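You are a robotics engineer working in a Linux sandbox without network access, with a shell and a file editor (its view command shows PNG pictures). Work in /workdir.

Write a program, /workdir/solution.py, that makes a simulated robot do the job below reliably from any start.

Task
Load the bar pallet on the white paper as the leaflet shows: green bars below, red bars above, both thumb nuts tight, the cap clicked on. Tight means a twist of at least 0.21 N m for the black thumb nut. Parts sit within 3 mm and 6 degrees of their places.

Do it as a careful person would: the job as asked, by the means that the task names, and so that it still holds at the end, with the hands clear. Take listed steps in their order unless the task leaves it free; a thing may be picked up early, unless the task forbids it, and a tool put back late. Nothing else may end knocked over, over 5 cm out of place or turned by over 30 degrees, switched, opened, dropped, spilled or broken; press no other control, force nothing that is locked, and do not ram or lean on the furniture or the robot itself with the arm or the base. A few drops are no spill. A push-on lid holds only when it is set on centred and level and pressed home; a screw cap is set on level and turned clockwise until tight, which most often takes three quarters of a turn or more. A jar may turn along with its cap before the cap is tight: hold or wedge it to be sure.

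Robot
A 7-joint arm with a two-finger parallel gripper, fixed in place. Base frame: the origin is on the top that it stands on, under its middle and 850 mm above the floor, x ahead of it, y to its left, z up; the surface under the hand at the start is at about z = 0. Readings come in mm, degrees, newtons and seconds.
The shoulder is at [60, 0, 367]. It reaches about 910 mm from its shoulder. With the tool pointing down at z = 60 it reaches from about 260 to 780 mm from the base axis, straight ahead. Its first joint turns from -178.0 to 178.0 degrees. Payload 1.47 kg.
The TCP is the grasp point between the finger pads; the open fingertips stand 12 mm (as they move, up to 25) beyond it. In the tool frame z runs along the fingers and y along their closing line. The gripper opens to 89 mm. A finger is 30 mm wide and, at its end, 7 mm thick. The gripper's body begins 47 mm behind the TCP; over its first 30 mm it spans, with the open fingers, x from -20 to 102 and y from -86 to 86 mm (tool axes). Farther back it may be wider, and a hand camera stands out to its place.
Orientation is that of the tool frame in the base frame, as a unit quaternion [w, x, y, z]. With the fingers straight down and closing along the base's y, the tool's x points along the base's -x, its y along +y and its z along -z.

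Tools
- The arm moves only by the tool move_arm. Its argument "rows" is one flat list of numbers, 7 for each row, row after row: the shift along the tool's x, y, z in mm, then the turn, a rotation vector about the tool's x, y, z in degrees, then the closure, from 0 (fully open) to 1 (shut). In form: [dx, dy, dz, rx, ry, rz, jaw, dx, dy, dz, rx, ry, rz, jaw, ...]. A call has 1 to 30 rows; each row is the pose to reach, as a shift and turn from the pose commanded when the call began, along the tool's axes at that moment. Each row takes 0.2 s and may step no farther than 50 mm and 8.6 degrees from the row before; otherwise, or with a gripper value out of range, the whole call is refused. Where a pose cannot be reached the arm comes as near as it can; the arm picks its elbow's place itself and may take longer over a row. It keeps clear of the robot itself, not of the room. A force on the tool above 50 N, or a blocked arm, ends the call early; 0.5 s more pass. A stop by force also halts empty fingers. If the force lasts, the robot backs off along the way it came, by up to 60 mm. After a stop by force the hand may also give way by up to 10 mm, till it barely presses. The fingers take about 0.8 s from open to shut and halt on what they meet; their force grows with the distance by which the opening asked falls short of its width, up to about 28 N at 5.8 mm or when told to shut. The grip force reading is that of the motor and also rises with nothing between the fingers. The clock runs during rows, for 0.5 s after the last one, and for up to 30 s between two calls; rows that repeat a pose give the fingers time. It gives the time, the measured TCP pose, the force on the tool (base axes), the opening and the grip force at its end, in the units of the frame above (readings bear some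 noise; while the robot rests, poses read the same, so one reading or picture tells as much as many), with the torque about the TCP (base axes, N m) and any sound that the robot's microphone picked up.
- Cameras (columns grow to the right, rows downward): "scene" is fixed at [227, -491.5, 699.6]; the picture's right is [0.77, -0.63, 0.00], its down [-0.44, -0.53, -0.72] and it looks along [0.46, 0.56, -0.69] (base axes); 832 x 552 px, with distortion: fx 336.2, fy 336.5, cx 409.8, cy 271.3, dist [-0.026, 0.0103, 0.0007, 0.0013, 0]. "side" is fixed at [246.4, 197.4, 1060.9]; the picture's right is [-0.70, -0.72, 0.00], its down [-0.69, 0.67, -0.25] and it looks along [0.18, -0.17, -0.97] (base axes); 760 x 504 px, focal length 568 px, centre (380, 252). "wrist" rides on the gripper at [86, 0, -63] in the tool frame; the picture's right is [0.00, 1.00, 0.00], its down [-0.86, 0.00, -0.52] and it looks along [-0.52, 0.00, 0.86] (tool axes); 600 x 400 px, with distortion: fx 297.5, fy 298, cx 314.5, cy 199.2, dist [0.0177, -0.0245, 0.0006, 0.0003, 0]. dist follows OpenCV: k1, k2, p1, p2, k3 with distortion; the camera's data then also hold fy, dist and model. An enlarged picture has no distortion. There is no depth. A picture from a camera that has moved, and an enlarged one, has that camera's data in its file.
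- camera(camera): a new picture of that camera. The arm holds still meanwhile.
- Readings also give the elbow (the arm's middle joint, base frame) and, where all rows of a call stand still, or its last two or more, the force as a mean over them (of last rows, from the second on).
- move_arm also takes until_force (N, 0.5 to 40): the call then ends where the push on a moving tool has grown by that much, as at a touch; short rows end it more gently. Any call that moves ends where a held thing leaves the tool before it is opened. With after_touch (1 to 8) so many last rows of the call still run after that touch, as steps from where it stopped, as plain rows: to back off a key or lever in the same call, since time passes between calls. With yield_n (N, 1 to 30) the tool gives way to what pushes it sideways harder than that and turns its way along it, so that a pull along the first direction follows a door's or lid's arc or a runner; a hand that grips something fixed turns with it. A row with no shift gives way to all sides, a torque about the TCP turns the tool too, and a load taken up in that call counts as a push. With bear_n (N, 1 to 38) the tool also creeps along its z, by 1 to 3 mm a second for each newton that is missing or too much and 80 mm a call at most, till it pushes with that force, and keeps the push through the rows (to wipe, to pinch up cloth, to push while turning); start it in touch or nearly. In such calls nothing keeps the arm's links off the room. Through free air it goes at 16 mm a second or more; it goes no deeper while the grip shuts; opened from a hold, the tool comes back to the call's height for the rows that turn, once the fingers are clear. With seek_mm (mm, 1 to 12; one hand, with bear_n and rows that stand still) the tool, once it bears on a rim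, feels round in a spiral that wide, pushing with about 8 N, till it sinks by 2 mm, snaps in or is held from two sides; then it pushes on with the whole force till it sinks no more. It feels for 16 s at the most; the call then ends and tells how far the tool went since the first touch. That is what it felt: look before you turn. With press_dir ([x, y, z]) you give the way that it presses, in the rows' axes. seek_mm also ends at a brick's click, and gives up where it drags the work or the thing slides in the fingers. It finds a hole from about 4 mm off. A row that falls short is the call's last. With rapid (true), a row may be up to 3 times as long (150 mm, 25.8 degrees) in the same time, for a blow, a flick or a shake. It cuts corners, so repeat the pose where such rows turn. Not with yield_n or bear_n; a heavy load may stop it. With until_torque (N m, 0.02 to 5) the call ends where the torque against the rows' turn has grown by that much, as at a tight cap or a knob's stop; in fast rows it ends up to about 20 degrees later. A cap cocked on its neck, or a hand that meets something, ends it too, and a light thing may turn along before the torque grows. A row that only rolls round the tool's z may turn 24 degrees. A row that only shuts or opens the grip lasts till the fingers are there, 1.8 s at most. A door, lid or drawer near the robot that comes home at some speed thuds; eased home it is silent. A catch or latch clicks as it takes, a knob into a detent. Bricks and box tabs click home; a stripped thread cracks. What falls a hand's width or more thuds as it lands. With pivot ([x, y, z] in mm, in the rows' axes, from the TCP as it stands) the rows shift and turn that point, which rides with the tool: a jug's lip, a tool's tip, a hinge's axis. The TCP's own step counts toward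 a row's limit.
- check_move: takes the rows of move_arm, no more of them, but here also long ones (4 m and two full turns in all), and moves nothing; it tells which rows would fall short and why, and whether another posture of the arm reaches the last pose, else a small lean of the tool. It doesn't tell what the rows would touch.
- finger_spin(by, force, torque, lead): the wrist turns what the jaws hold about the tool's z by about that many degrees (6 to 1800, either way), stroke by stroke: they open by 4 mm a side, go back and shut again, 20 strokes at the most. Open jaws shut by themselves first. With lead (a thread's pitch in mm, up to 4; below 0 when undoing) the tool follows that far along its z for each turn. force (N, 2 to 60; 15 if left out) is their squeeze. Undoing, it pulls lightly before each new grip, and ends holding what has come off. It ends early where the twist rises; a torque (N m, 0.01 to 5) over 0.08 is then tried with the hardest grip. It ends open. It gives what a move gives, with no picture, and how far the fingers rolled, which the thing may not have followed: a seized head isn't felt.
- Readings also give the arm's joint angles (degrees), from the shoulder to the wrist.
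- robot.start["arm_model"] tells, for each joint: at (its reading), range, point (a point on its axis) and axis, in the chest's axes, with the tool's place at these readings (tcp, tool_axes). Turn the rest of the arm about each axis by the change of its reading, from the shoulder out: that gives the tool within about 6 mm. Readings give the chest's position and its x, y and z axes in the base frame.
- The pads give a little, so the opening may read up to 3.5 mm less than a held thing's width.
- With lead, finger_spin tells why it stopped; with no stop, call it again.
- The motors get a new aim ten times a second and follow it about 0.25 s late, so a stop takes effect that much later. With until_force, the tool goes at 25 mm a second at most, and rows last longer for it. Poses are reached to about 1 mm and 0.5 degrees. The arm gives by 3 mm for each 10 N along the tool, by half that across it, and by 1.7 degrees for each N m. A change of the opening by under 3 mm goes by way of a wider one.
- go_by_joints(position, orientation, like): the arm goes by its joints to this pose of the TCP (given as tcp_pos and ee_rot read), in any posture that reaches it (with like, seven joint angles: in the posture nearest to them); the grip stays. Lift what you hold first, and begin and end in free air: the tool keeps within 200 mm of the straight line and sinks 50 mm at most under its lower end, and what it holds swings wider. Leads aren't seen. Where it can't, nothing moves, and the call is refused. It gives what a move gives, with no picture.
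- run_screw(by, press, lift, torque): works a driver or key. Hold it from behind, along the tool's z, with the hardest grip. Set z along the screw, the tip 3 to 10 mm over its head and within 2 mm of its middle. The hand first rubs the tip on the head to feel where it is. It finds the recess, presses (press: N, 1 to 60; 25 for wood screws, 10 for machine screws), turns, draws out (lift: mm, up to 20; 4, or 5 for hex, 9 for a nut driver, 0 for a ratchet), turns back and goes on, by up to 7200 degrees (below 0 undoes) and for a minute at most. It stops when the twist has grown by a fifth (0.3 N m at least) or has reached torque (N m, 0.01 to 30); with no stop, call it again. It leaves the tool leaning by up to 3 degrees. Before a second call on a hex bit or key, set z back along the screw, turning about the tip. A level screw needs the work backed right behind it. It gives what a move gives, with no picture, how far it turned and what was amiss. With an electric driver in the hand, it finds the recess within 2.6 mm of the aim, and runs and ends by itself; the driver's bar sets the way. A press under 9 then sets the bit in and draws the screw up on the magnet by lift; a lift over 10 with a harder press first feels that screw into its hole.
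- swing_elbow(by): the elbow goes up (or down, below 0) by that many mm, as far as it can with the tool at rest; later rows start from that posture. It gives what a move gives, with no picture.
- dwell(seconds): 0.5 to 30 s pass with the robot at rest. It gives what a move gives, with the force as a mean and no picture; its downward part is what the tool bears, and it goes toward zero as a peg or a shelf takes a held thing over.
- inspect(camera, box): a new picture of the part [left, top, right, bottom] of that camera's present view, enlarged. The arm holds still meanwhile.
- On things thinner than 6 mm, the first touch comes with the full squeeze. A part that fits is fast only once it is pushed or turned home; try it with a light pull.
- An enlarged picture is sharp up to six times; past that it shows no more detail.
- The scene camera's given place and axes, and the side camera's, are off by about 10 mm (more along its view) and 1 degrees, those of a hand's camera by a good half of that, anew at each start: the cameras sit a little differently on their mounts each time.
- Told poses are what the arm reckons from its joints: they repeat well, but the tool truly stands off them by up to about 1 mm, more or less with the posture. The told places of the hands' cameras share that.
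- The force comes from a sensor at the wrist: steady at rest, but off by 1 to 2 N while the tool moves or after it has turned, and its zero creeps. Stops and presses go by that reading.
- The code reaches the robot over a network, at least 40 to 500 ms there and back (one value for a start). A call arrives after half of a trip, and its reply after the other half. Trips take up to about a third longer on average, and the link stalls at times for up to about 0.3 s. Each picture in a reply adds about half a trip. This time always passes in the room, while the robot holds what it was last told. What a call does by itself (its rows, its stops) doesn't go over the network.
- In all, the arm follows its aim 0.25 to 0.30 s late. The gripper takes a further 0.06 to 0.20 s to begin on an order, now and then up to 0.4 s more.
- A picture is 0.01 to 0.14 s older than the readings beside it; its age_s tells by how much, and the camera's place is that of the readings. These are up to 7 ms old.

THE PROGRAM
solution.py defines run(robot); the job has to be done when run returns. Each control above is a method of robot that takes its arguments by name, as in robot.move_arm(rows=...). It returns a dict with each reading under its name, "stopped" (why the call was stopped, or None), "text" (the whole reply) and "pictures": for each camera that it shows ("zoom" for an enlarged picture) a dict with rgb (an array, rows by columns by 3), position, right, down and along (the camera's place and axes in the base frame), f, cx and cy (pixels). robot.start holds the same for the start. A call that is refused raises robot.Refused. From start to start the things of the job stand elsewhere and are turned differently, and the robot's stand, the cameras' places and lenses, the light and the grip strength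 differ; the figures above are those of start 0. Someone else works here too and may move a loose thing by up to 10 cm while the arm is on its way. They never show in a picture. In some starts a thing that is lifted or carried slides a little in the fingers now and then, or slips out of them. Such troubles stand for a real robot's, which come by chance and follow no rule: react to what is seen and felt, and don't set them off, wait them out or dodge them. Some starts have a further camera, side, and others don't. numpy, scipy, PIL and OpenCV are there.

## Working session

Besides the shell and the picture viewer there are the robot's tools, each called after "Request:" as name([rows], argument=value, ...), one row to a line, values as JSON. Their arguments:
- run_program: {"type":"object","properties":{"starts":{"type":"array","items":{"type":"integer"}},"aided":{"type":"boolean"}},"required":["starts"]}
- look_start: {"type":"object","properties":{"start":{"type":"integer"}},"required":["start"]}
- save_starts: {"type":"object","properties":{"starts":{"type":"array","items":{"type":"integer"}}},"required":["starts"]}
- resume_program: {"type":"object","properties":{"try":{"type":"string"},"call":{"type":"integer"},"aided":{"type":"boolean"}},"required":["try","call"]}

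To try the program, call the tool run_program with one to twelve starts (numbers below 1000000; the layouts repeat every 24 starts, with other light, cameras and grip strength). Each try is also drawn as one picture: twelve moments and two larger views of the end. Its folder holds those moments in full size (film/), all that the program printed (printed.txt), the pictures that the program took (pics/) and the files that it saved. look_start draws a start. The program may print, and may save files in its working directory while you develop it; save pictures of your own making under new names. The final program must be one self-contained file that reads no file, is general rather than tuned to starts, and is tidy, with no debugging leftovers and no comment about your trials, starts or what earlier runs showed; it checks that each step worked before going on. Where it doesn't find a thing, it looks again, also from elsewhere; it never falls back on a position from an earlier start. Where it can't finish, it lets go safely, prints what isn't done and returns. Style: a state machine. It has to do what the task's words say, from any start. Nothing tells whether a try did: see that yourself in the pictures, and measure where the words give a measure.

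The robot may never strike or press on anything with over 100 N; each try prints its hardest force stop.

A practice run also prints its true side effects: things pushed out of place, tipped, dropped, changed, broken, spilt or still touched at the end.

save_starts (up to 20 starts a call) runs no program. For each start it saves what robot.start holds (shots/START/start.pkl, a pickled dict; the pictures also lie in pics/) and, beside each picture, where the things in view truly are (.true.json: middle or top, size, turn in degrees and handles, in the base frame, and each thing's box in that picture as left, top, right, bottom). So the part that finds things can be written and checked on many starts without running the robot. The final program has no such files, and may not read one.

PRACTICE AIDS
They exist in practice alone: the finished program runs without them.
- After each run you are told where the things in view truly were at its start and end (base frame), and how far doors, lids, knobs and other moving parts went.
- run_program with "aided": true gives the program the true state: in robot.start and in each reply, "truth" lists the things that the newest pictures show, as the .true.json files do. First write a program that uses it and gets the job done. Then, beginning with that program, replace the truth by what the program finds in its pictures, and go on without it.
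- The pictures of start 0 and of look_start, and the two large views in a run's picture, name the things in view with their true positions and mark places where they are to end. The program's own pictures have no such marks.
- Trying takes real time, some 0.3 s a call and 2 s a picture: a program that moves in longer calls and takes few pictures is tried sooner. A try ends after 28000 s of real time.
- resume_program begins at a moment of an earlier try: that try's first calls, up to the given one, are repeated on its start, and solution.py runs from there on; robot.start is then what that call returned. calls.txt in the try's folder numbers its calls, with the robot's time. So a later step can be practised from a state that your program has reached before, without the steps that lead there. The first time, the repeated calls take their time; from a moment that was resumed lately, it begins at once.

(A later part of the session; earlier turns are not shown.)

```bash
cd /workdir && cat src/70_job.py
```

```text
# ---------------------------------------------------------------- the job

SURVEY_HEIGHT = 380.0
SURE = 0.55  # the share of a part's outline that has to lie on edges
NUT_TORQUE = 0.32
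THREAD_PITCH = 1.7


class State(enum.Enum):
    SURVEY = enum.auto()    # look over the whole work area
    CHOOSE = enum.auto()    # choose the leaflet's next part and a grasp
    APPROACH = enum.auto()  # look at it closely
    PICK = enum.auto()
    SET_DOWN = enum.auto()  # put it down for a better grip
    ALIGN = enum.auto()     # bring its hole over the pin
    INSERT = enum.auto()
    THREAD = enum.auto()    # start a nut on its thread
    TIGHTEN = enum.auto()
    PRESS = enum.auto()
    CHECK = enum.auto()     # let go and see that it sits
    FINISH = enum.auto()
    END = enum.auto()


def distinct(parts):
    """The best sighting of each part."""
    kept = []
    for part in sorted(parts, key=lambda p: -p.share):
        if not any(other.kind == part.kind and overlap(part.kind, other.pose, part.pose) for other in kept):
            kept.append(part)
    return kept


class Job:
    """The state machine: each state is the method of its name and returns the next state."""

    def __init__(self, robot):
        self.arm = Arm(robot)
        self.chain = self.arm.chain
        self.bench = Bench(self.chain)
        self.target = self.grasp = self.held = self.pin = self.goal = None
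        self.barred = []  # tool poses that didn't work
        self.tries = collections.Counter()  # visits to each state since the last part was seated

    def run(self):
        state = State.SURVEY
        while state is not State.END:
            self.tries[state] += 1
            if self.tries[state] > (4 if state is State.SURVEY else 14):
                state = State.FINISH
            state = getattr(self, state.name.lower())()

    # Moving about

    def go(self, goal):
        """Travel through free air. Large turns are made over the middle of the work area."""
        joints = self.chain.posture(goal)
        if joints is None:
            return False
        if abs(joints[6] - self.arm.joints[6]) > 60:
            for place, roll in ((self.arm.aim[:3, 3], self.arm.joints[6]), (goal[:3, 3], joints[6])):
                free = self.bench.open_air(place)
                if gap(free, place) > 25:
                    stop = hand_down((*free[:2], max(free[2], 200)), self.chain.bearing(free) - np.clip(roll, -160, 160))
                    self.arm.travel(stop, self.chain.posture(stop))
        return self.arm.travel(goal, joints)

    def rise(self):
        """Draw the hand back along the fingers to the cruising height."""
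        if self.arm.aim[2, 3] < CRUISE - 30:
            self.arm.move(backed_off(self.arm.aim), step=25)

    def holding(self):
        return self.held is not None and abs(self.arm.opening - GRIP[self.target.kind][0]) < 5

    def lost(self):
        """The part has left the fingers: look for it."""
        self.held = None
        self.arm.grip(GRIP[self.target.kind][2])
        self.arm.shift(max(CRUISE - self.arm.aim[2, 3], 10) * UP, step=20)
        return State.SURVEY

    # Looking

    def look_from(self, station, side, height=SURVEY_HEIGHT):
        self.go(hand_down((*station[:2], height), self.chain.bearing(station) + side))
        return self.arm.look()

    def sightings(self, view, known):
        """The parts that a picture may show. Small ones count only once they have been enlarged."""
        bench, found, hunches = self.bench, [], 0
        for part in detect(view, HALF, bench.cover()):
            if self.chain.radius(part.middle) > 840 or bench.in_stack(part):
                continue
            if part.kind in ROUND:
                if any(other.kind == part.kind and gap(other.middle, part.middle) < 15 for other in known):
                    continue
                if part.share < 0.55:
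                    if part.kind != bench.next_step()[0] or bench.beyond(part.middle) > 100 or hunches == 3:
                        continue
                    hunches += 1
                close = [self.arm.zoom(view, part.middle, 70)]
                part = fit_level(part.kind, part.pose, close)
                part = part if part.share > 0.8 else fit_askew(part, close)
            if part.share > 0.3 or part.kind in ROUND:
                found.append(part)
        return found

    def look_round(self, station, looks, views, seen):
        for side, height in looks:
            views.append(self.look_from(station, side, height))
            seen += self.sightings(views[-1], seen)

    def move_over_bars(self):
        """Bring the hand above the bars, as the fixed cameras show them."""
        arm = self.arm
        leads = [pose[:3, 3] for view in arm.fixed_views() for kind in BARS for pose in guess(view, kind)[:5]]
        leads = [lead for lead in leads if self.chain.radius(lead) < 760] or [arm.aim[:3, 3]]
        station = self.chain.within(np.median(leads, 0), 330, 480)
        self.bench.stations = [station]
        for place in (arm.aim[:3, 3], station):
            arm.move(frame((*place[:2], SURVEY_HEIGHT), arm.aim[:3, :3]))

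    def calibrate(self, views, seen):
        """Find how the hand camera really sits, from parts that it saw from several sides."""
        parts = [Part(part.kind, part.pose) for part in distinct(seen) if part.share > 0.62 and part.kind not in ROUND]
        for reach in (8, 3) if parts else ():
            fit_together(parts, views, (8, 8, 3, 0.7, 0.7, 3), reach, mount_slack=(5, 5, 5, 0.7, 0.7, 0.7))

    def take_stock(self, views, seen):
        """Keep the sightings on which the pictures agree."""
        bench, cover, parts = self.bench, self.bench.cover(), []
        for first in distinct(seen):
            if first.kind in ROUND:
                part = fit(first.kind, first.pose, views + first.views, (8, 8, 6, 1, 1, 1), 8, cover=cover)
                sure = first.share > 0.6 and part.agreed > 0.42
            else:
                part = fit_level(first.kind, first.pose, views, cover)
                if part.share < SURE and first.kind == bench.next_step()[0]:
                    part = fit_askew(part, first.views + [v for v in views if v is not first.views[0]], cover)
                sure = part.share > SURE and part.agreed > 0.35
            if sure and not bench.in_stack(part):
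                parts.append(part)
        pallets = [part for part in parts if part.kind == "pallet" and part.share > 0.65 and part.score > 150]
        bench.pallet = max(pallets, key=lambda p: p.score, default=bench.pallet)
        bench.loose = [part for part in distinct(parts) if part.kind != "pallet"]
        for part in bench.loose + [bench.pallet] * bool(pallets):
            bench.widen(part)

    def look_closely(self, view):
        """Bring up to date the loose parts that a close picture shows; returns the target if it is there."""
        bench, target, cover = self.bench, self.target, self.bench.cover()
        kind, views = target.kind, [view]
        found = [part for part in distinct(detect(view, {kind, *BARS}, cover)) if part.share > 0.3
                 and gap(part.middle, view.eye) < 260 and bench.beyond(part.middle) < 130 and not bench.in_stack(part)]
        near = [part for part in found if part.kind == kind and gap(part.middle, target.middle) < 25]
        if kind in ROUND:
            views = [self.arm.zoom(view, (near + [target])[0].middle, 70)]
        options = [fit(kind, pose, views, (5, 5, 2.5, 0.7, 0.7, 0.1 if kind in ROUND else 3), 4, cover=cover)
                   for pose in [part.pose for part in near] + [target.pose]]
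        part = max(options, key=lambda p: p.share + (0.1 if p is options[0] else 0))
        if kind in ROUND:
            part = right_way_round(part, views, (5, 5, 3, 0.7, 0.7, 0.7))
        if (near or part.share > 0.3) and (part.share < (0.8 if kind in ROUND else SURE) or tilt_of(part.pose) > 4):
            self.arm.shift(30 * UP + 45 * unit(bench.open_air(part.middle) - part.middle + (0.1, 0, 0)) * (1, 1, 0))
            views.append(self.arm.look())
            if kind in ROUND:
                views[-1] = self.arm.zoom(views[-1], part.middle, 80)
            part = fit_askew(fit(kind, part.pose, views, (5, 5, 3, 0.7, 0.7, 2), 4, cover=cover), views, cover)
        found = [other for other in found if other.share > SURE and other not in near]
        found += [part] if part.share > 0.45 else []
        bench.loose = found + [old for old in bench.loose if old is not target and not any(
            new.kind == old.kind and overlap(old.kind, old.pose, new.pose) for new in found)]
        return part if part.share > 0.45 else None

    def see_held(self, view):
        """Measure how the part sits in the fingers, also if it has slid or turned in them."""
        tool, kind = self.arm.pose, self.target.kind
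        expected, axes = tool @ self.held, tool[:3, :3]
        views = [self.arm.zoom(view, expected[:3, 3], 60) if kind in ROUND else view]
        part = fit(kind, expected, views, (4, 0.8, 3, 0.3, 0.3, 0.4), 5, axes)
        slides = [(0, 0)] if part.share > 0.7 else itertools.product((0, -10, 10), (0, -9, 9, -20, 20, -35, 35, -60, 60))
        pad = tool @ frame((0, 0, 18))
        starts = [pad @ frame((x, 0, 0), turn((0, pitch, 0))) @ inverse(pad) @ expected for x, pitch in slides]
        starts += [upside_down(part)] if kind in ROUND else []
        free = max((fit(kind, pose, views, (8, 1, 6, 3, 8, 2), 7, axes) for pose in starts), key=lambda p: p.score)
        if free.score > part.score + 0.07 * abs(free.score) and not alike(free.pose, part.pose, 3, 2):
            part = free
        if part.share > 0.4:
            self.held = inverse(tool) @ part.pose
        return part

    def see_pallet(self, view, others):
        """Measure where the pallet stands, also if it has been moved; returns whether it was seen."""
        bench, known = self.bench, self.bench.pallet
        in_front = [part.corners for part in others]

        def fitted(pose, reach):
            cover = in_front + [carry(pose @ inverse(known.pose), corners) for corners in bench.cover()]
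            return fit("pallet", pose, [view], (6, 6, 0.1, 0.05, 0.05, 3), reach, cover=cover)

        pallet = fitted(known.pose, 5)
        if pallet.share < 0.6:
            starts = [pose if pose[:3, 0] @ known.pose[:3, 0] > 0 else half_turn(pose) for pose in guess(view, "pallet")]
            starts += [known.pose @ frame((x, y, 0)) for x in (-40, -20, 0, 20, 40) for y in (-20, 0, 20)]
            starts = [shifted(pose, (known.middle[2] - pose[2, 3]) * UP) for pose in starts if gap(pose, known.pose) < 130]
            pallet = max([pallet] + [fitted(fitted(pose, 14).pose, 4) for pose in starts], key=lambda p: p.score)
        if pallet.share > 0.5:
            bench.pallet = pallet
            bench.widen(pallet)
        return pallet.share > 0.5

    def see_on_pin(self, view, expected):
        """The part on its pin, about so far above its seat; None if it isn't there."""
        kind, seat = self.target.kind, self.bench.seat(self.target.kind, self.pin)
        views = [self.arm.zoom(view, seat[:3, 3] + expected * UP, 70) if kind in ROUND else view]
        slack = (0.7, 0.7, 6, 0.5, 0.5, 0.1 if kind in ROUND else 3)
        part = max((fit(kind, shifted(seat, lift * UP), views, slack, 4) for lift in (expected, expected + 5, 0)),
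                   key=lambda p: p.share)
        return part if part.share > 0.35 and gap(part.middle, seat) < 3.5 else None

    # The states

    def survey(self):
        bench, views, seen = self.bench, [], []
        first = not bench.stations
        if first:
            self.move_over_bars()
        else:
            self.arm.grip(FULL_OPENING)
        left, right = ((90, -90), (0, 165), (45, -135), (135, -45))[(self.tries[State.SURVEY] - 1) % 4]
        self.look_round(bench.stations[0], [(left, SURVEY_HEIGHT), (right, SURVEY_HEIGHT)], views, seen)
        for kinds in (("pallet",), PLATES):
            places = [part for part in seen if part.kind in kinds and part.share > 0.65]
            if places:
                bench.stations[1:] = [self.chain.within(max(places, key=lambda p: p.share).middle, 330, 520)]
                break
        looks = [(right, SURVEY_HEIGHT), (right, 210), (left, 210), (left, SURVEY_HEIGHT)]
        self.look_round(bench.stations[-1], looks, views, seen)
        if first:
            self.calibrate(views, seen)
        self.take_stock(views, seen)
        bench.grounds = [plain_ground(view, []) for view in views]
        return State.CHOOSE if bench.pallet else State.SURVEY

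    def choose(self):
        bench = self.bench
        kind, _ = bench.next_step()
        if kind is None:
            return State.FINISH
        parts = [part for part in bench.loose if part.kind == kind]
        in_the_way = [part for part in parts if overlap("pallet", bench.pallet.pose, part.pose)]
        best = np.inf
        for part in sorted(in_the_way or parts, key=lambda p: abs(self.chain.radius(p.middle) - 420)):
            cost, grasp = bench.plan(part, self.arm.aim, self.barred, best - 0.5)
            if grasp is not None:
                best, self.grasp, self.target = cost, grasp, part
        if best == np.inf:
            self.barred = []
            return State.SURVEY
        return State.APPROACH

    def approach(self):
        arm = self.arm
        tool = self.target.pose @ self.grasp
        if arm.opening < GRIP[self.target.kind][1] - 8:
            arm.grip(GRIP[self.target.kind][1])
        if not self.go(backed_off(tool)):
            self.barred.append(tool)
            return State.CHOOSE
        hover = arm.aim
        part = self.look_closely(arm.look())
        grasp = self.bench.plan(part, hover, self.barred)[1] if part else None
        if grasp is None:
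            return State.CHOOSE
        self.target, self.grasp = part, grasp
        if not alike(backed_off(part.pose @ grasp), arm.aim, 30, 16) and not self.go(backed_off(part.pose @ grasp)):
            self.barred.append(part.pose @ grasp)
            return State.CHOOSE
        return State.PICK

    def pick(self):
        arm, part = self.arm, self.target
        tool = part.pose @ self.grasp
        arm.set_opening(GRIP[part.kind][1])
        if not alike(backed_off(tool), arm.aim, 8, 3):
            arm.move(backed_off(tool))
        if arm.move(tool @ frame((0, 0, -42)), step=25) and arm.can_move(tool):
            arm.move(tool, step=5, until_force=7)
        off = carry(inverse(tool), arm.pose[:3, 3])
        if alike(arm.pose, tool, 3.5, 2):
            arm.grip(0)
            self.held = frame(-off * (1, 0, 1)) @ inverse(self.grasp)
        if not self.holding():
            self.held = None
            if self.tries[State.PICK] > 1:
                self.barred.append(tool)
            arm.grip(GRIP[part.kind][1])
            self.rise()
            return State.APPROACH
        self.bench.loose.remove(part)
        arm.move(arm.aim @ frame((0, 0, -30)), step=12)
        way_out = self.bench.way_out(Part(part.kind, arm.aim @ self.held))
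        if way_out.any():
            arm.shift(way_out, step=15)
        self.rise()
        return State.ALIGN

    def set_down(self):
        arm, bench, kind = self.arm, self.bench, self.target.kind
        if not self.holding():
            return self.lost()
        visit = self.tries[State.SET_DOWN]
        view = self.look_from(bench.stations[visit // 2 % len(bench.stations) - 1], 90 * (-1) ** visit, 300)
        if not self.holding():
            return self.lost()
        part = self.see_held(view)
        places = bench.resting_places(kind, self.held, bench.grounds + [plain_ground(view, [part.corners])])
        tool = next((tool for tool in places[:4] if self.go(backed_off(tool)) or not self.holding()), None)
        if tool is None or not self.holding():
            return State.SET_DOWN
        arm.move(shifted(tool, 40 * UP), step=25)
        if arm.move(shifted(tool, 8 * UP), step=5, until_force=5):
            arm.move(shifted(tool, -6 * UP), step=2, until_force=4)
        if not self.holding():
            return self.lost()
        if arm.pose[2, 3] - tool[2, 3] > 14:
            self.rise()
            return State.SET_DOWN
        pose = arm.pose @ self.held
        if kind not in ROUND or tilt_of(pose) < 35:
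            pose = flat(*pose[:2, 3], arm.pose[2, 3] - tool[2, 3] + HALF[kind][2], yaw_of(pose) * (kind not in ROUND))
        bench.loose.append(Part(kind, pose))
        self.held = None
        arm.grip(GRIP[kind][1])
        self.rise()
        return State.CHOOSE

    def align(self):
        arm, bench, kind = self.arm, self.bench, self.target.kind
        if not self.holding():
            return self.lost()
        if not square(kind, inverse(self.held)):
            return State.SET_DOWN
        cost, self.pin, goal = bench.placing(kind, self.held, bench.next_step()[1], bench.obstacles())
        if cost == np.inf:
            return State.SET_DOWN
        hover = hover_over(goal, kind, self.held)
        if kind in PLATES:
            hover = bench.beside(hover)
        if not (alike(hover, arm.aim, 30, 16) or self.go(shifted(hover, 20 * UP))) or not arm.move(hover):
            return State.SET_DOWN if self.tries[State.ALIGN] % 3 == 0 else State.ALIGN
        view = arm.look()
        if not self.holding():
            return self.lost()
        part = self.see_held(view)
        if part.share < 0.4:
            return State.SET_DOWN
        if not self.see_pallet(view, [part]):
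            view = self.look_from(bench.stations[-1], 90 * (-1) ** self.tries[State.ALIGN])
            self.see_pallet(view, [Part(kind, arm.pose @ self.held)])
            return State.ALIGN
        seat = bench.seat(kind, self.pin)
        if kind in ROUND:
            seat = seat @ flat(0, 0, 0, yaw_of(inverse(seat) @ part.pose))
        self.goal = seat @ inverse(self.held)
        if not (alike(self.goal, goal, 7, 3) and square(kind, inverse(self.held))):
            return State.ALIGN
        return State.INSERT if kind not in PLATES or arm.move(hover_over(self.goal, kind, self.held)) else State.ALIGN

    def insert(self):
        arm, kind, goal = self.arm, self.target.kind, self.goal
        entry = PINS[0 if kind in PLATES else self.pin][2] - self.bench.seat(kind, self.pin)[2, 3] + HALF[kind][2]
        arm.move(shifted(goal, (entry + 5) * UP), step=8)
        for attempt, push in enumerate((4, 4) if kind in ROUND else (7, 13, 13)):
            fast = kind not in ROUND and arm.aim[2, 3] > goal[2, 3] + 9
            touched = fast and not arm.move(shifted(goal, 6 * UP), step=5, until_force=push)
            touched = touched or not arm.move(shifted(goal, -5 * UP), step=2, until_force=push)
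            if not self.holding():
                return self.lost()
            height = arm.pose[2, 3] - goal[2, 3]
            if not touched or height > entry + 4:
                break
            if kind == "nut" and height > entry - 6 and (attempt or self.tries[State.INSERT] == 1):
                return State.THREAD
            if kind == "cap" and height < entry - 3:
                return State.PRESS
            if kind not in ROUND and (abs(height) < 3.5 or (attempt and height < entry - 2 * HALF[kind][2] - 3)):
                return State.CHECK
            if attempt == (0 if height > entry - 4 else 1):
                arm.feel_in(6, 4 if height > entry - 4 else 2)
                arm.shift(2 * UP)
        return self.draw_off()

    def draw_off(self):
        """Lift the part off the pin for another try; one that binds is let go, so as not to drag the pallet."""
        arm = self.arm
        lift = hover_over(self.goal, self.target.kind, self.held)[2, 3] - arm.aim[2, 3]
        arm.shift(min(lift, 4) * UP)
        return State.ALIGN if arm.shift(max(lift - 4, 1) * UP, step=5, until_force=9) else State.CHECK

    def thread(self):
        """Turn the nut under light pressure, and try by a light pull whether the thread has caught."""
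        arm = self.arm
        arm.screw((arm.pose @ self.held)[:3, 3], 225, 5)
        if not self.holding():
            return self.lost()
        arm.shift(1.5 * UP)
        if arm.shift(6 * UP, step=1, until_force=3):
            return self.draw_off()
        arm.shift(-1.5 * UP)
        return State.TIGHTEN

    def tighten(self):
        """Turn the nut down, gripping it anew each time at the height at which it is seen."""
        arm, bench = self.arm, self.bench
        self.held, height, tight = None, 11.0, False
        for _ in range(8):
            arm.grip(GRIP["nut"][1])
            arm.unwind(WOUND)
            arm.shift(25 * UP)
            seat = bench.seat("nut", self.pin)[:3, 3]
            grip = hand_down((0, 0, tip_reach(GRIP["nut"][0]) - 4), self.chain.bearing(seat) - WOUND)
            self.go(shifted(grip, seat + (height + 28) * UP))
            view = arm.look()
            self.see_pallet(view, [Part("nut", frame(seat + height * UP))])
            nut = self.see_on_pin(view, height)
            if nut is None:
                return self.lost()
            height = nut.middle[2] - seat[2]
            if tight and height < 2:
                return State.CHECK
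            arm.move(shifted(grip, bench.seat("nut", self.pin)[:3, 3] + height * UP), step=5, until_force=7)
            stopped = arm.call("finger_spin", by=int(np.clip(360 * height / THREAD_PITCH + 400, 400, 1400)), force=15,
                               torque=NUT_TORQUE, lead=THREAD_PITCH)
            arm.aim = arm.pose
            tight = "torque asked for" in (stopped or "")
            height = max(height - arm.reading.get("fingers rolled", 0) / 360 * THREAD_PITCH, 0)
        return State.FINISH

    def press(self):
        arm = self.arm
        arm.heard = ""
        for push in (24, 32, 39):
            arm.move(shifted(self.goal, -14 * UP), step=2, until_force=push)
            if "snap" in arm.heard or "click" in arm.heard:
                arm.shift((arm.pose[2, 3] - arm.aim[2, 3]) * UP)
                return State.CHECK
            arm.shift(3 * UP)
        arm.shift(30 * UP, step=8)
        return State.ALIGN

    def check(self):
        arm, bench, kind = self.arm, self.bench, self.target.kind
        self.held = None
        if arm.opening < GRIP[kind][2] - 2:
            arm.grip(GRIP[kind][2])
        arm.shift(max(CRUISE - arm.aim[2, 3], 10) * UP, step=20)
        view = arm.look()
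        self.see_pallet(view, [Part(kind, bench.seat(kind, self.pin))])
        part = self.see_on_pin(view, 0)
        if part is None or abs(part.middle[2] - bench.seat(kind, self.pin)[2, 3]) > (3 if kind in ROUND else 7):
            return State.SURVEY
        bench.seated.append((kind, self.pin))
        self.barred = []
        self.tries.clear()
        return State.CHOOSE

    def finish(self):
        """Let go of anything still held, draw the hand clear and tell how far the job got."""
        arm = self.arm
        if self.holding():
            self.set_down()
        if self.holding():
            arm.shift(-arm.aim[2, 3] * UP, step=5, until_force=5)
            arm.grip(GRIP[self.target.kind][1])
        if arm.aim[2, 3] < 220:
            arm.shift((220 - arm.aim[2, 3]) * UP, step=25)
        missing = collections.Counter(kind for kind, _, pins in LEAFLET for pin in pins
                                      if (kind, pin) not in self.bench.seated)
        if missing:
            print("Not done. Still to put on:", ", ".join(f"{count} x {kind}" for kind, count in missing.items()))
        else:
            print("Done: the pallet is loaded, both nuts are tight and the cap has clicked on.")
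        return State.END


def run(robot):
    Job(robot).run()
```

```bash
cd /workdir && cat src/30_vision.py src/40_detect.py
```

```text
# ---------------------------------------------------------------- pictures and model fitting

class View:
    """One picture with its camera; `mount` corrects the told place of the hand camera."""

    def __init__(self, picture, mount=None, tool=None, opening=None):
        self.rgb = cv2.GaussianBlur(np.asarray(picture["rgb"], np.float32), (0, 0), 0.6)
        self.height, self.width = self.rgb.shape[:2]
        axes = np.array([picture["right"], picture["down"], picture["along"]], float).T
        self.told = frame(picture["position"], Rotation.from_matrix(axes).as_matrix())
        self.focal = np.array([picture["f"], picture.get("fy", picture["f"])], float)
        self.centre = np.array([picture["cx"], picture["cy"]], float) - 0.5
        self.dist = np.array(picture.get("dist", np.zeros(5)), float)
        self.mount = np.eye(4) if mount is None else mount
        self.tool, self.opening = tool, opening
        self.blocked = np.zeros((self.height, self.width), np.uint8)
        if tool is not None:
            for box in finger_boxes(opening):
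                self.paint(self.blocked, carry(tool, block(*box)), 1, self.focal[0] / 100)
            for points in STAND:
                self.paint(self.blocked, points, 1, 1)

    @property
    def pose(self):
        return self.told @ self.mount

    @property
    def eye(self):
        return self.pose[:3, 3]

    def project(self, points, pose=None):
        local = carry(inverse(self.pose if pose is None else pose), points)
        depth = np.maximum(local[..., 2], 1.0)
        x, y = local[..., 0] / depth, local[..., 1] / depth
        k1, k2, p1, p2 = self.dist[:4]
        r2 = np.minimum(x * x + y * y, 2.6)
        gain = 1 + k1 * r2 + k2 * r2 * r2
        bent = np.stack([x * gain + 2 * p1 * x * y + p2 * (r2 + 2 * x * x),
                         y * gain + 2 * p2 * x * y + p1 * (r2 + 2 * y * y)], -1)
        return bent * self.focal + self.centre

    def rays(self, pixels):
        flat_xy = ((np.asarray(pixels, float).reshape(-1, 1, 2) - self.centre) / self.focal)
        xy = cv2.undistortPoints(flat_xy, np.eye(3), self.dist).reshape(-1, 2)
        return unit(np.c_[xy, np.ones(len(xy))]) @ self.pose[:3, :3].T

    def on_level(self, pixels, z):
        """Where the pixels' rays meet the level z."""
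        rays = self.rays(pixels)
        return self.eye + rays * ((z - self.eye[2]) / np.minimum(rays[:, 2:], -1e-3))

    def scale(self, point):
        """Pixels per millimetre at a point."""
        return self.focal[0] / max((np.asarray(point) - self.eye) @ self.pose[:3, 2], 1.0)

    def inside(self, pixels, margin=2):
        u, v = pixels[..., 0], pixels[..., 1]
        return (u >= margin) & (v >= margin) & (u < self.width - 1 - margin) & (v < self.height - 1 - margin)

    def lookup(self, image, pixels):
        u = np.clip(np.round(pixels[..., 0]).astype(int), 0, self.width - 1)
        v = np.clip(np.round(pixels[..., 1]).astype(int), 0, self.height - 1)
        return image[v, u]

    def sees(self, points, margin=2):
        pixels = self.project(points)
        return self.inside(pixels, margin) & (self.lookup(self.blocked, pixels) == 0)

    def paint(self, image, corners, value, grow):
        """Fill the outline of a convex solid, grown by so many pixels."""
        corners = corners[(corners - self.eye) @ self.pose[:3, 2] > 10]
        if len(corners) < 3:
            return
        hull = cv2.convexHull(np.clip(self.project(corners), -9000, 9000).round().astype(np.int32))
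        cv2.fillConvexPoly(image, hull, value)
        cv2.polylines(image, [hull], True, value, max(1, int(2 * grow)))

    def heights(self, cover):
        """For each pixel, the height under which things are hidden by fingers or by `cover`."""
        image = np.full(self.blocked.shape, -99, np.float32)
        for corners in sorted(cover, key=lambda c: c[:, 2].max()):
            self.paint(image, corners, float(corners[:, 2].max()) - 3, 2)
        image[self.blocked > 0] = 9999
        return image


def cue(rgb, name):
    """How strongly colours show a part's look, from about 0 to 1."""
    r, g, b = rgb[..., 0], rgb[..., 1], rgb[..., 2]
    top = np.maximum(np.maximum(r, g), b) + 12
    if name == "red":
        return (r - np.maximum(g, b) - 0.8 * np.maximum(g - b, 0)) / top
    if name == "green":
        return (g - np.maximum(r, 0.85 * b)) / top
    if name == "blue":
        return (b - np.maximum(r, 0.8 * g)) / top
    if name == "yellow":
        return (np.minimum(g, 1.1 * r) - b - 0.6 * np.maximum(0.75 * r - g, 0)) / top
    return 1 - np.log(top / 12) / 3


def outline(shape, pose, view, heights, spacing=4.0):
    """Visible points of a shape's edges: points (own frame), pixels, outward normals, cues."""
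    points, ahead, cues = [], [], []
    for corners, name in shape.solids:
        pixels = np.clip(view.project(carry(pose, corners)), -9000, 9000)
        order = cv2.convexHull(pixels.astype(np.float32), returnPoints=False).ravel()
        order = np.r_[order, order[0]]
        along = np.r_[0, np.cumsum(np.linalg.norm(np.diff(pixels[order], axis=0), axis=1))]
        marks = np.arange(spacing / 2, along[-1], max(spacing, along[-1] / 260))
        side = np.searchsorted(along, marks, "right") - 1
        a, b = corners[order[side]], corners[order[side + 1]]
        spot = a + (b - a) * ((marks - along[side]) / np.diff(along)[side])[:, None]
        points.append(spot)
        ahead.append(spot + 0.1 * unit(b - a))
        cues += [name] * len(spot)
    eye = carry(inverse(pose), view.eye)
    for ends, normals in shape.creases:
        if (normals @ unit(eye - ends.mean(0))).min() > 0.06:
            length = np.linalg.norm(np.diff(view.project(carry(pose, ends)), axis=0))
            spot = np.linspace(*ends, int(np.clip(length / spacing, 1, 90)) + 2)[1:-1]
            points.append(spot)
            ahead.append(spot + 0.1 * unit(ends[1] - ends[0]))
            cues += ["any"] * len(spot)
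    for middle, normal, radius, name in shape.rims:
        if unit(eye - middle) @ normal < 0.3:
            continue
        a = unit(np.cross(normal, (0.6, 0.7, 0.3)))
        b = np.cross(a, normal)
        count = int(np.clip(9 * radius * view.scale(carry(pose, middle)) / spacing, 12, 48))
        angle = np.arange(count)[:, None] * 2 * np.pi / count
        spot = middle + radius * (np.cos(angle) * a + np.sin(angle) * b)
        points.append(spot)
        ahead.append(spot + 0.1 * (np.cos(angle) * b - np.sin(angle) * a))
        cues += [name] * count
    points, ahead = np.vstack(points), np.vstack(ahead)
    pixels = view.project(carry(pose, points))
    tangents = unit(view.project(carry(pose, ahead)) - pixels)
    keep = view.inside(pixels, 3) & (view.lookup(heights, pixels) < carry(pose, points)[:, 2])
    return points[keep], pixels[keep], tangents[keep] @ np.array([[0, -1], [1, 0]]), np.array(cues)[keep]


def find_edges(view, pixels, normals, cues, reach):
    """Offset along each normal to the likeliest edge, and how clear that edge is (0 to 1)."""
    steps = np.arange(-reach - 2.5, reach + 2.51, 0.5)
    line = pixels[:, None] + steps[:, None] * normals[:, None]
    across = (normals @ np.array([[0, 1], [-1, 0]]))[:, None]
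    profile = sum(cv2.remap(view.rgb, (line + k * across).astype(np.float32), None, cv2.INTER_LINEAR,
                            borderMode=cv2.BORDER_REPLICATE) for k in (-1, 0, 1)) / 3
    slope = np.linalg.norm(profile[:, 5:-3] - profile[:, 3:-5], axis=2)
    before, after = profile[:, :-8], profile[:, 8:]
    gate = np.ones_like(slope)
    for name in set(cues) - {"any"}:
        rows = cues == name
        drop = cue(before[rows], name) - cue(after[rows], name)
        gate[rows] = np.clip(drop / (0.1 if name in ("hole", "dark") else 0.2), 0, 1)
    middle = slope[:, 1:-1]
    peak = (middle >= slope[:, :-2]) & (middle > slope[:, 2:])
    offsets = steps[5:-5]
    clear = peak * gate[:, 1:-1] * middle / (middle + 12) * (middle > 3)
    best = np.argmax(clear * np.exp(-0.5 * (offsets / (1.2 * reach)) ** 2), axis=1)
    rows = np.arange(len(best))
    a, b, c = (slope[rows, best + k] for k in range(3))
    fine = 0.25 * (a - c) / np.minimum(a - 2 * b + c, -1e-6)
    return offsets[best] + np.clip(fine, -0.25, 0.25), clear[rows, best]


def nudged(pose, change, axes):
    """A pose shifted along, and turned about, the given axes through its own origin."""
    return frame(pose[:3, 3] + axes @ change[:3], turn(axes @ change[3:6]) @ pose[:3, :3])


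def match_edges(shape, pose, view, heights, reach):
    """Pair a shape's outline with edges: misses (pixels), clearness, span and how the misses move."""
    points, pixels, normals, cues = outline(shape, pose, view, heights)
    if len(points) < 8:
        return None
    span = float(np.clip(np.ceil(max(reach, 0.6) * view.scale(pose[:3, 3])), 2, 60))
    offsets, clear = find_edges(view, pixels, normals, cues, span)
    world = carry(pose, points)
    pull = np.stack([((view.project(world + 0.05 * axis) - pixels) * normals).sum(1) / 0.05 for axis in np.eye(3)], 1)
    return offsets, clear, span, world, pull


def fit_together(parts, views, slack, reach, axes=np.eye(3), cover=(), mount_slack=None):
    """Fit parts to the edges in the views, setting each one's pose and its share of outline on an edge.

    `slack` is how far a pose may be off (mm and degrees, along `axes`) and `reach` how far to look
    for edges at first (mm). With `mount_slack` the hand camera's mount is fitted as well.
    """
    spread = np.maximum(np.r_[np.tile(slack, len(parts)), np.zeros(6) if mount_slack is None else mount_slack], 1e-4)
    state = np.zeros(len(spread))
    first, mount = [part.pose for part in parts], views[0].mount
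    first_mount = mount.copy()
    heights = [view.heights(cover) for view in views]
    for narrowing in (1, 1, 0.6, 0.35, 0.2, 0.1, 0):
        found, owners, leeway = [], [], []
        for k, part in enumerate(parts):
            part.share = part.agreed = part.score = 0.0
            for view, hidden in zip(views, heights):
                match = match_edges(SHAPE[part.kind], part.pose, view, hidden, narrowing * reach)
                if match is None:
                    continue
                offsets, clear, span, world, pull = match
                slopes = np.zeros((len(offsets), len(state)))
                slopes[:, 6 * k:6 * k + 6] = np.c_[pull @ axes, np.radians(np.cross(world - part.middle, pull)) @ axes]
                slopes[:, -6:] = -np.c_[pull @ view.pose[:3, :3],
                                        np.radians(np.cross(world - view.eye, pull)) @ view.pose[:3, :3]]
                found.append((slopes, offsets, clear, np.full(len(clear), span / 4)))
                owners.append(k)
                leeway.append(max(1.0, (0.9 if part.kind == "pallet" else 0.45) * view.scale(part.middle)))
        if not found:
            return
        slopes, offsets, clear, width = (np.concatenate(column) for column in zip(*found))
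        step = np.zeros(len(state))
        for soft in (4, 2, 1, 1, 1):
            weight = clear / (1 + ((slopes @ step - offsets) / (soft * width)) ** 2) ** 2 / (1 + width ** 2)
            normal = slopes.T @ (slopes * weight[:, None]) + np.diag(spread ** -2.0)
            step = np.linalg.solve(normal, slopes.T @ (weight * offsets) - state / spread ** 2)
        state = state + step
        hits = [(np.abs(slopes @ step - offsets) < pixels) & (clear > 0.2)
                for (slopes, offsets, clear, _), pixels in zip(found, leeway)]
        for k, part in enumerate(parts):
            part.pose = nudged(first[k], state[6 * k:6 * k + 6], axes)
            own = [hit for hit, owner in zip(hits, owners) if owner == k]
            shares = [hit.sum() / max(len(hit), 80 if part.kind == "pallet" else 20) for hit in own] or [0.0]
            part.share, part.agreed = max(shares), np.mean(shares)
            part.score = sum(hit.sum() - 0.7 * (~hit).sum() for hit in own)
        if mount_slack is not None:
            mount[:] = first_mount @ frame(state[-6:-3], turn(state[-3:]))


def fit(kind, pose, views, slack, reach, axes=np.eye(3), cover=()):
    part = Part(kind, pose)
    part.views = views
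    fit_together([part], views, slack, reach, axes, cover)
    return part

# ---------------------------------------------------------------- finding parts

CELL = 2.0
REST_HEIGHT = {"green": 14.5, "red": 14.5, "divider": 20.0, "strap": 20.0, "nut": 10.0, "cap": 11.0, "pallet": 0.0}


class Overhead:
    """A picture redrawn from above on one level, as far as the arm reaches."""

    def __init__(self, view, level):
        self.view, self.level = view, level
        border = np.mgrid[0:view.width:9j, 0:view.height:9j].reshape(2, -1).T
        spots = np.clip(view.on_level(border, level)[:, :2], (-200, -900), (960, 900))
        self.low = spots.min(0)
        x, y = (np.arange(a, b + CELL, CELL) for a, b in zip(self.low, spots.max(0)))
        grid = np.stack([*np.meshgrid(x, y), np.full((len(y), len(x)), level)], -1)
        self.pixels = view.project(grid)
        self.known = (view.inside(self.pixels) & (view.lookup(view.blocked, self.pixels) == 0)
                      & ((grid - view.eye) @ view.pose[:3, 2] > 30))
        blur = 0.4 * CELL * view.scale(view.on_level([view.centre], level)[0])
        rgb = cv2.GaussianBlur(view.rgb, (0, 0), blur) if blur > 0.6 else view.rgb
        self.rgb = cv2.remap(rgb, self.pixels.astype(np.float32), None, cv2.INTER_LINEAR)

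    def place(self, column, row):
        return np.array([*(self.low + CELL * np.array([column, row])), self.level])

    def stencil(self, kind, yaw, spot, border):
        """Weights that average inside a part's outline, and in a border round it."""
        corners = carry(flat(0, 0, 0, yaw), SHAPE[kind].corners)
        slant = (spot - self.view.eye)[:2] / (self.view.eye[2] - self.level)
        shadow = (corners[:, :2] + (corners[:, 2:] - corners[:, 2].mean()) * slant) / CELL
        half = int(np.abs(shadow).max() + border / CELL + 3)
        inner = np.zeros((2 * half + 1,) * 2, np.uint8)
        cv2.fillConvexPoly(inner, cv2.convexHull((16 * (shadow + half)).astype(np.int32)), 1, shift=4)
        away = cv2.distanceTransform(1 - inner, cv2.DIST_L2, 3) * CELL
        ring = (away > 2) & (away <= 2 + border)
        return (inner / inner.sum()).astype(np.float32), (ring / ring.sum()).astype(np.float32)

    def matches(self, kind, look, least, yaws, border=6):
        """Poses where `look` (0 to 1) fills a part's outline and stops there, best first."""
        look = np.where(self.known, look, 0).astype(np.float32)
        unknown = (~self.known).astype(np.float32)
        area = 4 * HALF[kind][0] * HALF[kind][1] / CELL ** 2
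        pad, found = int(HALF[kind][0] / CELL) + 8, []
        _, _, stats, middles = cv2.connectedComponentsWithStats((look > 0.5).astype(np.uint8))
        for (left, top, width, height, size), middle in zip(stats[1:], middles[1:]):
            if size < 0.3 * area:
                continue
            window = np.s_[max(top - pad, 0):top + height + pad, max(left - pad, 0):left + width + pad]
            scores = []
            for yaw in yaws:
                inner, ring = self.stencil(kind, yaw, self.place(*middle), border)
                scores.append(cv2.filter2D(look[window] + 0.4 * unknown[window], -1, inner - ring))
            best, which = np.max(scores, 0), np.argmax(scores, 0)
            peak = (best >= cv2.dilate(best, np.ones((9, 9)))) & (best > least)
            for row, column in np.argwhere(peak):
                spot = self.place(column + window[1].start, row + window[0].start)
                found.append((best[row, column], flat(*spot[:2], REST_HEIGHT[kind], yaws[which[row, column]])))
        poses = []
        for _, pose in sorted(found, key=lambda match: -match[0]):
            if not any(overlap(kind, pose, other) for other in poses):
                poses.append(pose)
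        return poses


@functools.lru_cache(maxsize=3)
def overhead(view, level):
    return Overhead(view, level)


def overlap(kind, a, b):
    """Whether two poses of a kind of part claim the same room."""
    return bool((np.abs(carry(inverse(a), b[:3, 3])[:2]) < 1.6 * np.array(HALF[kind][:2])).all())


def ramp(value, low, high):
    return np.clip((value - low) / (high - low), 0, 1)


def darkness(chart, width):
    """How much darker each place is than what lies round it, for things up to a width."""
    light = np.log(chart.rgb.max(2) + 8)
    cells = int(width / CELL) | 1
    brush = cv2.getStructuringElement(cv2.MORPH_ELLIPSE if cells < 40 else cv2.MORPH_RECT, (cells, cells))
    return cv2.morphologyEx(np.where(chart.known, light, 0), cv2.MORPH_CLOSE, brush) - light


def guess_plates(view, kind):
    """Poses where five dark spots stand like the pallet's pins."""
    chart = overhead(view, REST_HEIGHT[kind] + 4)
    holes = cv2.morphologyEx(np.where(chart.known, darkness(chart, 18), 0), cv2.MORPH_OPEN, np.ones((2, 2)))
    holes = cv2.GaussianBlur(holes, (0, 0), 1.3)
    around = cv2.medianBlur(np.clip(chart.rgb[::2, ::2], 0, 255).astype(np.uint8), 7).astype(np.float32)
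    yellow = cue(around, "yellow")
    suits = yellow > 0.3 if kind == "divider" else (yellow < 0.25) & (np.ptp(around, axis=2) < 0.35 * around.max(2))
    spots = np.argwhere((holes >= cv2.dilate(holes, np.ones((7, 7)))) & (holes > 0.1))
    spots = spots[suits[spots[:, 0] // 2, spots[:, 1] // 2]]
    spots = spots[np.argsort(-holes[tuple(spots.T)])[:400]] @ (1j, 1)
    pattern = np.array([x + 1j * y for x, y, _ in PINS]) / CELL
    way = (spots[None] - spots[:, None]) / (pattern[4] - pattern[0])
    first, last = np.nonzero(np.abs(np.abs(way) - 1) < 0.05)
    places = spots[first, None] + way[first, last, None] * (pattern - pattern[0])
    misses = np.abs(places[:, 1:4, None] - spots).min(2, initial=99).max(1) * CELL
    poses = []
    for k in np.argsort(misses)[:8]:
        middle = places[k, 0] - way[first[k], last[k]] * pattern[0]
        pose = flat(*chart.place(middle.real, middle.imag)[:2], REST_HEIGHT[kind],
                    np.angle(way[first[k], last[k]], deg=True))
        if misses[k] < 4.5 and not any(overlap(kind, pose, other) for other in poses):
            poses.append(pose)
    return poses


def guess(view, kind):
    """Likely poses of a kind of part in a picture."""
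    if kind in PLATES:
        return guess_plates(view, kind)
    chart = overhead(view, REST_HEIGHT[kind] if kind in BARS else 9.0)
    if kind in BARS:
        return chart.matches(kind, ramp(cue(chart.rgb, kind), 0.08, 0.2), 0.5, np.arange(0, 180, 6))
    if kind == "cap":
        return chart.matches(kind, ramp(cue(chart.rgb, "blue"), 0.12, 0.28), 0.45, [0])
    if kind == "nut":
        grey = ramp(np.ptp(chart.rgb, axis=2), 45, 25)
        look = (grey * ramp(darkness(chart, 56), 0.2, 0.55)).astype(np.float32)
        filled = cv2.morphologyEx(look, cv2.MORPH_CLOSE, cv2.getStructuringElement(cv2.MORPH_ELLIPSE, (13, 13)))
        poses = chart.matches(kind, look, 0.45, [0], 5)[:5]
        return poses + [pose for pose in chart.matches(kind, (2 * filled + look) / 3, 0.3, [0], 5)
                        if not any(overlap(kind, pose, other) for other in poses)]
    loaded = np.max([cue(chart.rgb, name) for name in ("red", "green", "yellow")], 0)
    look = np.maximum(ramp(darkness(chart, 170), 0.5, 0.9), 0.45 * ramp(loaded, 0.2, 0.3))
    return chart.matches(kind, look, 0.45, np.arange(0, 180, 5), 12)[:3]


def colours_at(view, pose, points):
    """Colours of the visible ones among points of a part."""
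    world = carry(pose, points)
    return view.lookup(view.rgb, view.project(world)[view.sees(world)])


def hole_contrast(view, pose, middle, radius):
    """How far the colour inside a hole's rim differs from that round it."""
    inside, around = (colours_at(view, pose, drum(*middle[:2], [(r * radius, middle[2]) for r in radii], 10))
                      for radii in ((0.3, 0.65), (1.45, 1.75)))
    if min(len(inside), len(around)) < 8:
        return 0.0
    around = np.median(around, 0)
    return float(np.median(np.linalg.norm(inside - around, axis=1)) / (np.linalg.norm(around) + 20))


def half_turn(pose):
    return pose @ flat(0, 0, 0, 180)


def upside_down(part):
    return part.pose @ frame((0, 0, 5 if part.kind == "nut" else 0), turn((180, 0, 0)))


def right_way_round(part, views, slack, cover=()):
    """Of a part whose outline looks the same from both ends, the way round that its holes or pins show."""
    if part.kind in PLATES:
        return part
    other = upside_down(part) if part.kind in ROUND else half_turn(part.pose)
    both = [fit(part.kind, pose, views, slack, 2.5, cover=cover) for pose in (part.pose, other)]
    if part.kind not in BARS:
        return max(both, key=lambda p: p.score)
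    return max(both, key=lambda p: sum(hole_contrast(view, p.pose, (BAR_HOLE, 0, 12.5), 5.4) for view in views))


def fit_level(kind, pose, views, cover=()):
    slack = (8, 8, 0.5, 0.2, 0.2, 5) if kind == "pallet" else (6, 6, 2.5, 0.7, 0.7, 0.1 if kind in ROUND else 5)
    return right_way_round(fit(kind, pose, views, slack, 7, cover=cover), views, slack, cover)


def fit_askew(part, views, cover=()):
    """The part, or a better fit in which it leans on something or lies on top of it."""
    kind, sight = part.kind, unit(views[0].eye - part.middle)
    level = flat(*part.middle, yaw_of(part.pose) if kind not in ROUND else 0)
    if kind in ROUND:
        tilts = [(2, tilt * heading(yaw)) for tilt in (14, 40, 90, 135) for yaw in range(0, 360, 45)]
        tilts += [(lift, (tilt, 0, 0)) for lift in (0, 25, 50, 75) for tilt in (0, 180)]
    else:
        tilts = [(lift + abs(pitch), (roll, pitch, 0)) for lift in (0, 12, 26, 44)
                 for roll, pitch in ((0, 0), (0, 13), (0, -13), (20, 0), (-20, 0))]
    slack = (6, 6, 8, 12, 12, 12) if kind in ROUND else (6, 6, 8, 8, 8, 5)
    starts = [part.pose] + [shifted(level @ frame(rotation=turn(tilt)), sight * lift / sight[2]) for lift, tilt in tilts]
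    best = max((fit(kind, pose, views, slack, 5, cover=cover) for pose in starts), key=lambda p: p.score)
    best = right_way_round(fit(kind, best.pose, views, slack, 4, cover=cover), views, slack, cover)
    return best if best.score > part.score + 0.15 * abs(best.score) else part


def detect(view, kinds, cover=()):
    return [fit_level(kind, pose, [view], cover) for kind in kinds for pose in guess(view, kind)[:8]]


def plain_ground(view, cover):
    """A function that tells for points how far the nearest edge or unseen place on the table is."""
    chart = Overhead(view, 0.0)
    light = cv2.GaussianBlur(np.log(chart.rgb + 16), (0, 0), 1.0)
    edges = cv2.morphologyEx(light, cv2.MORPH_GRADIENT, np.ones((3, 3))).max(2) > 0.11
    hidden = view.lookup(view.heights(cover), chart.pixels) > 0
    room = CELL * cv2.distanceTransform(np.pad(chart.known & ~edges & ~hidden, 1).astype(np.uint8), cv2.DIST_L2, 3)

    def room_at(points):
        cells = np.clip(((points[..., :2] - chart.low) / CELL + 1.5).astype(int), 0, np.array(room.shape[::-1]) - 1)
        return room[cells[..., 1], cells[..., 0]]

    return room_at
```

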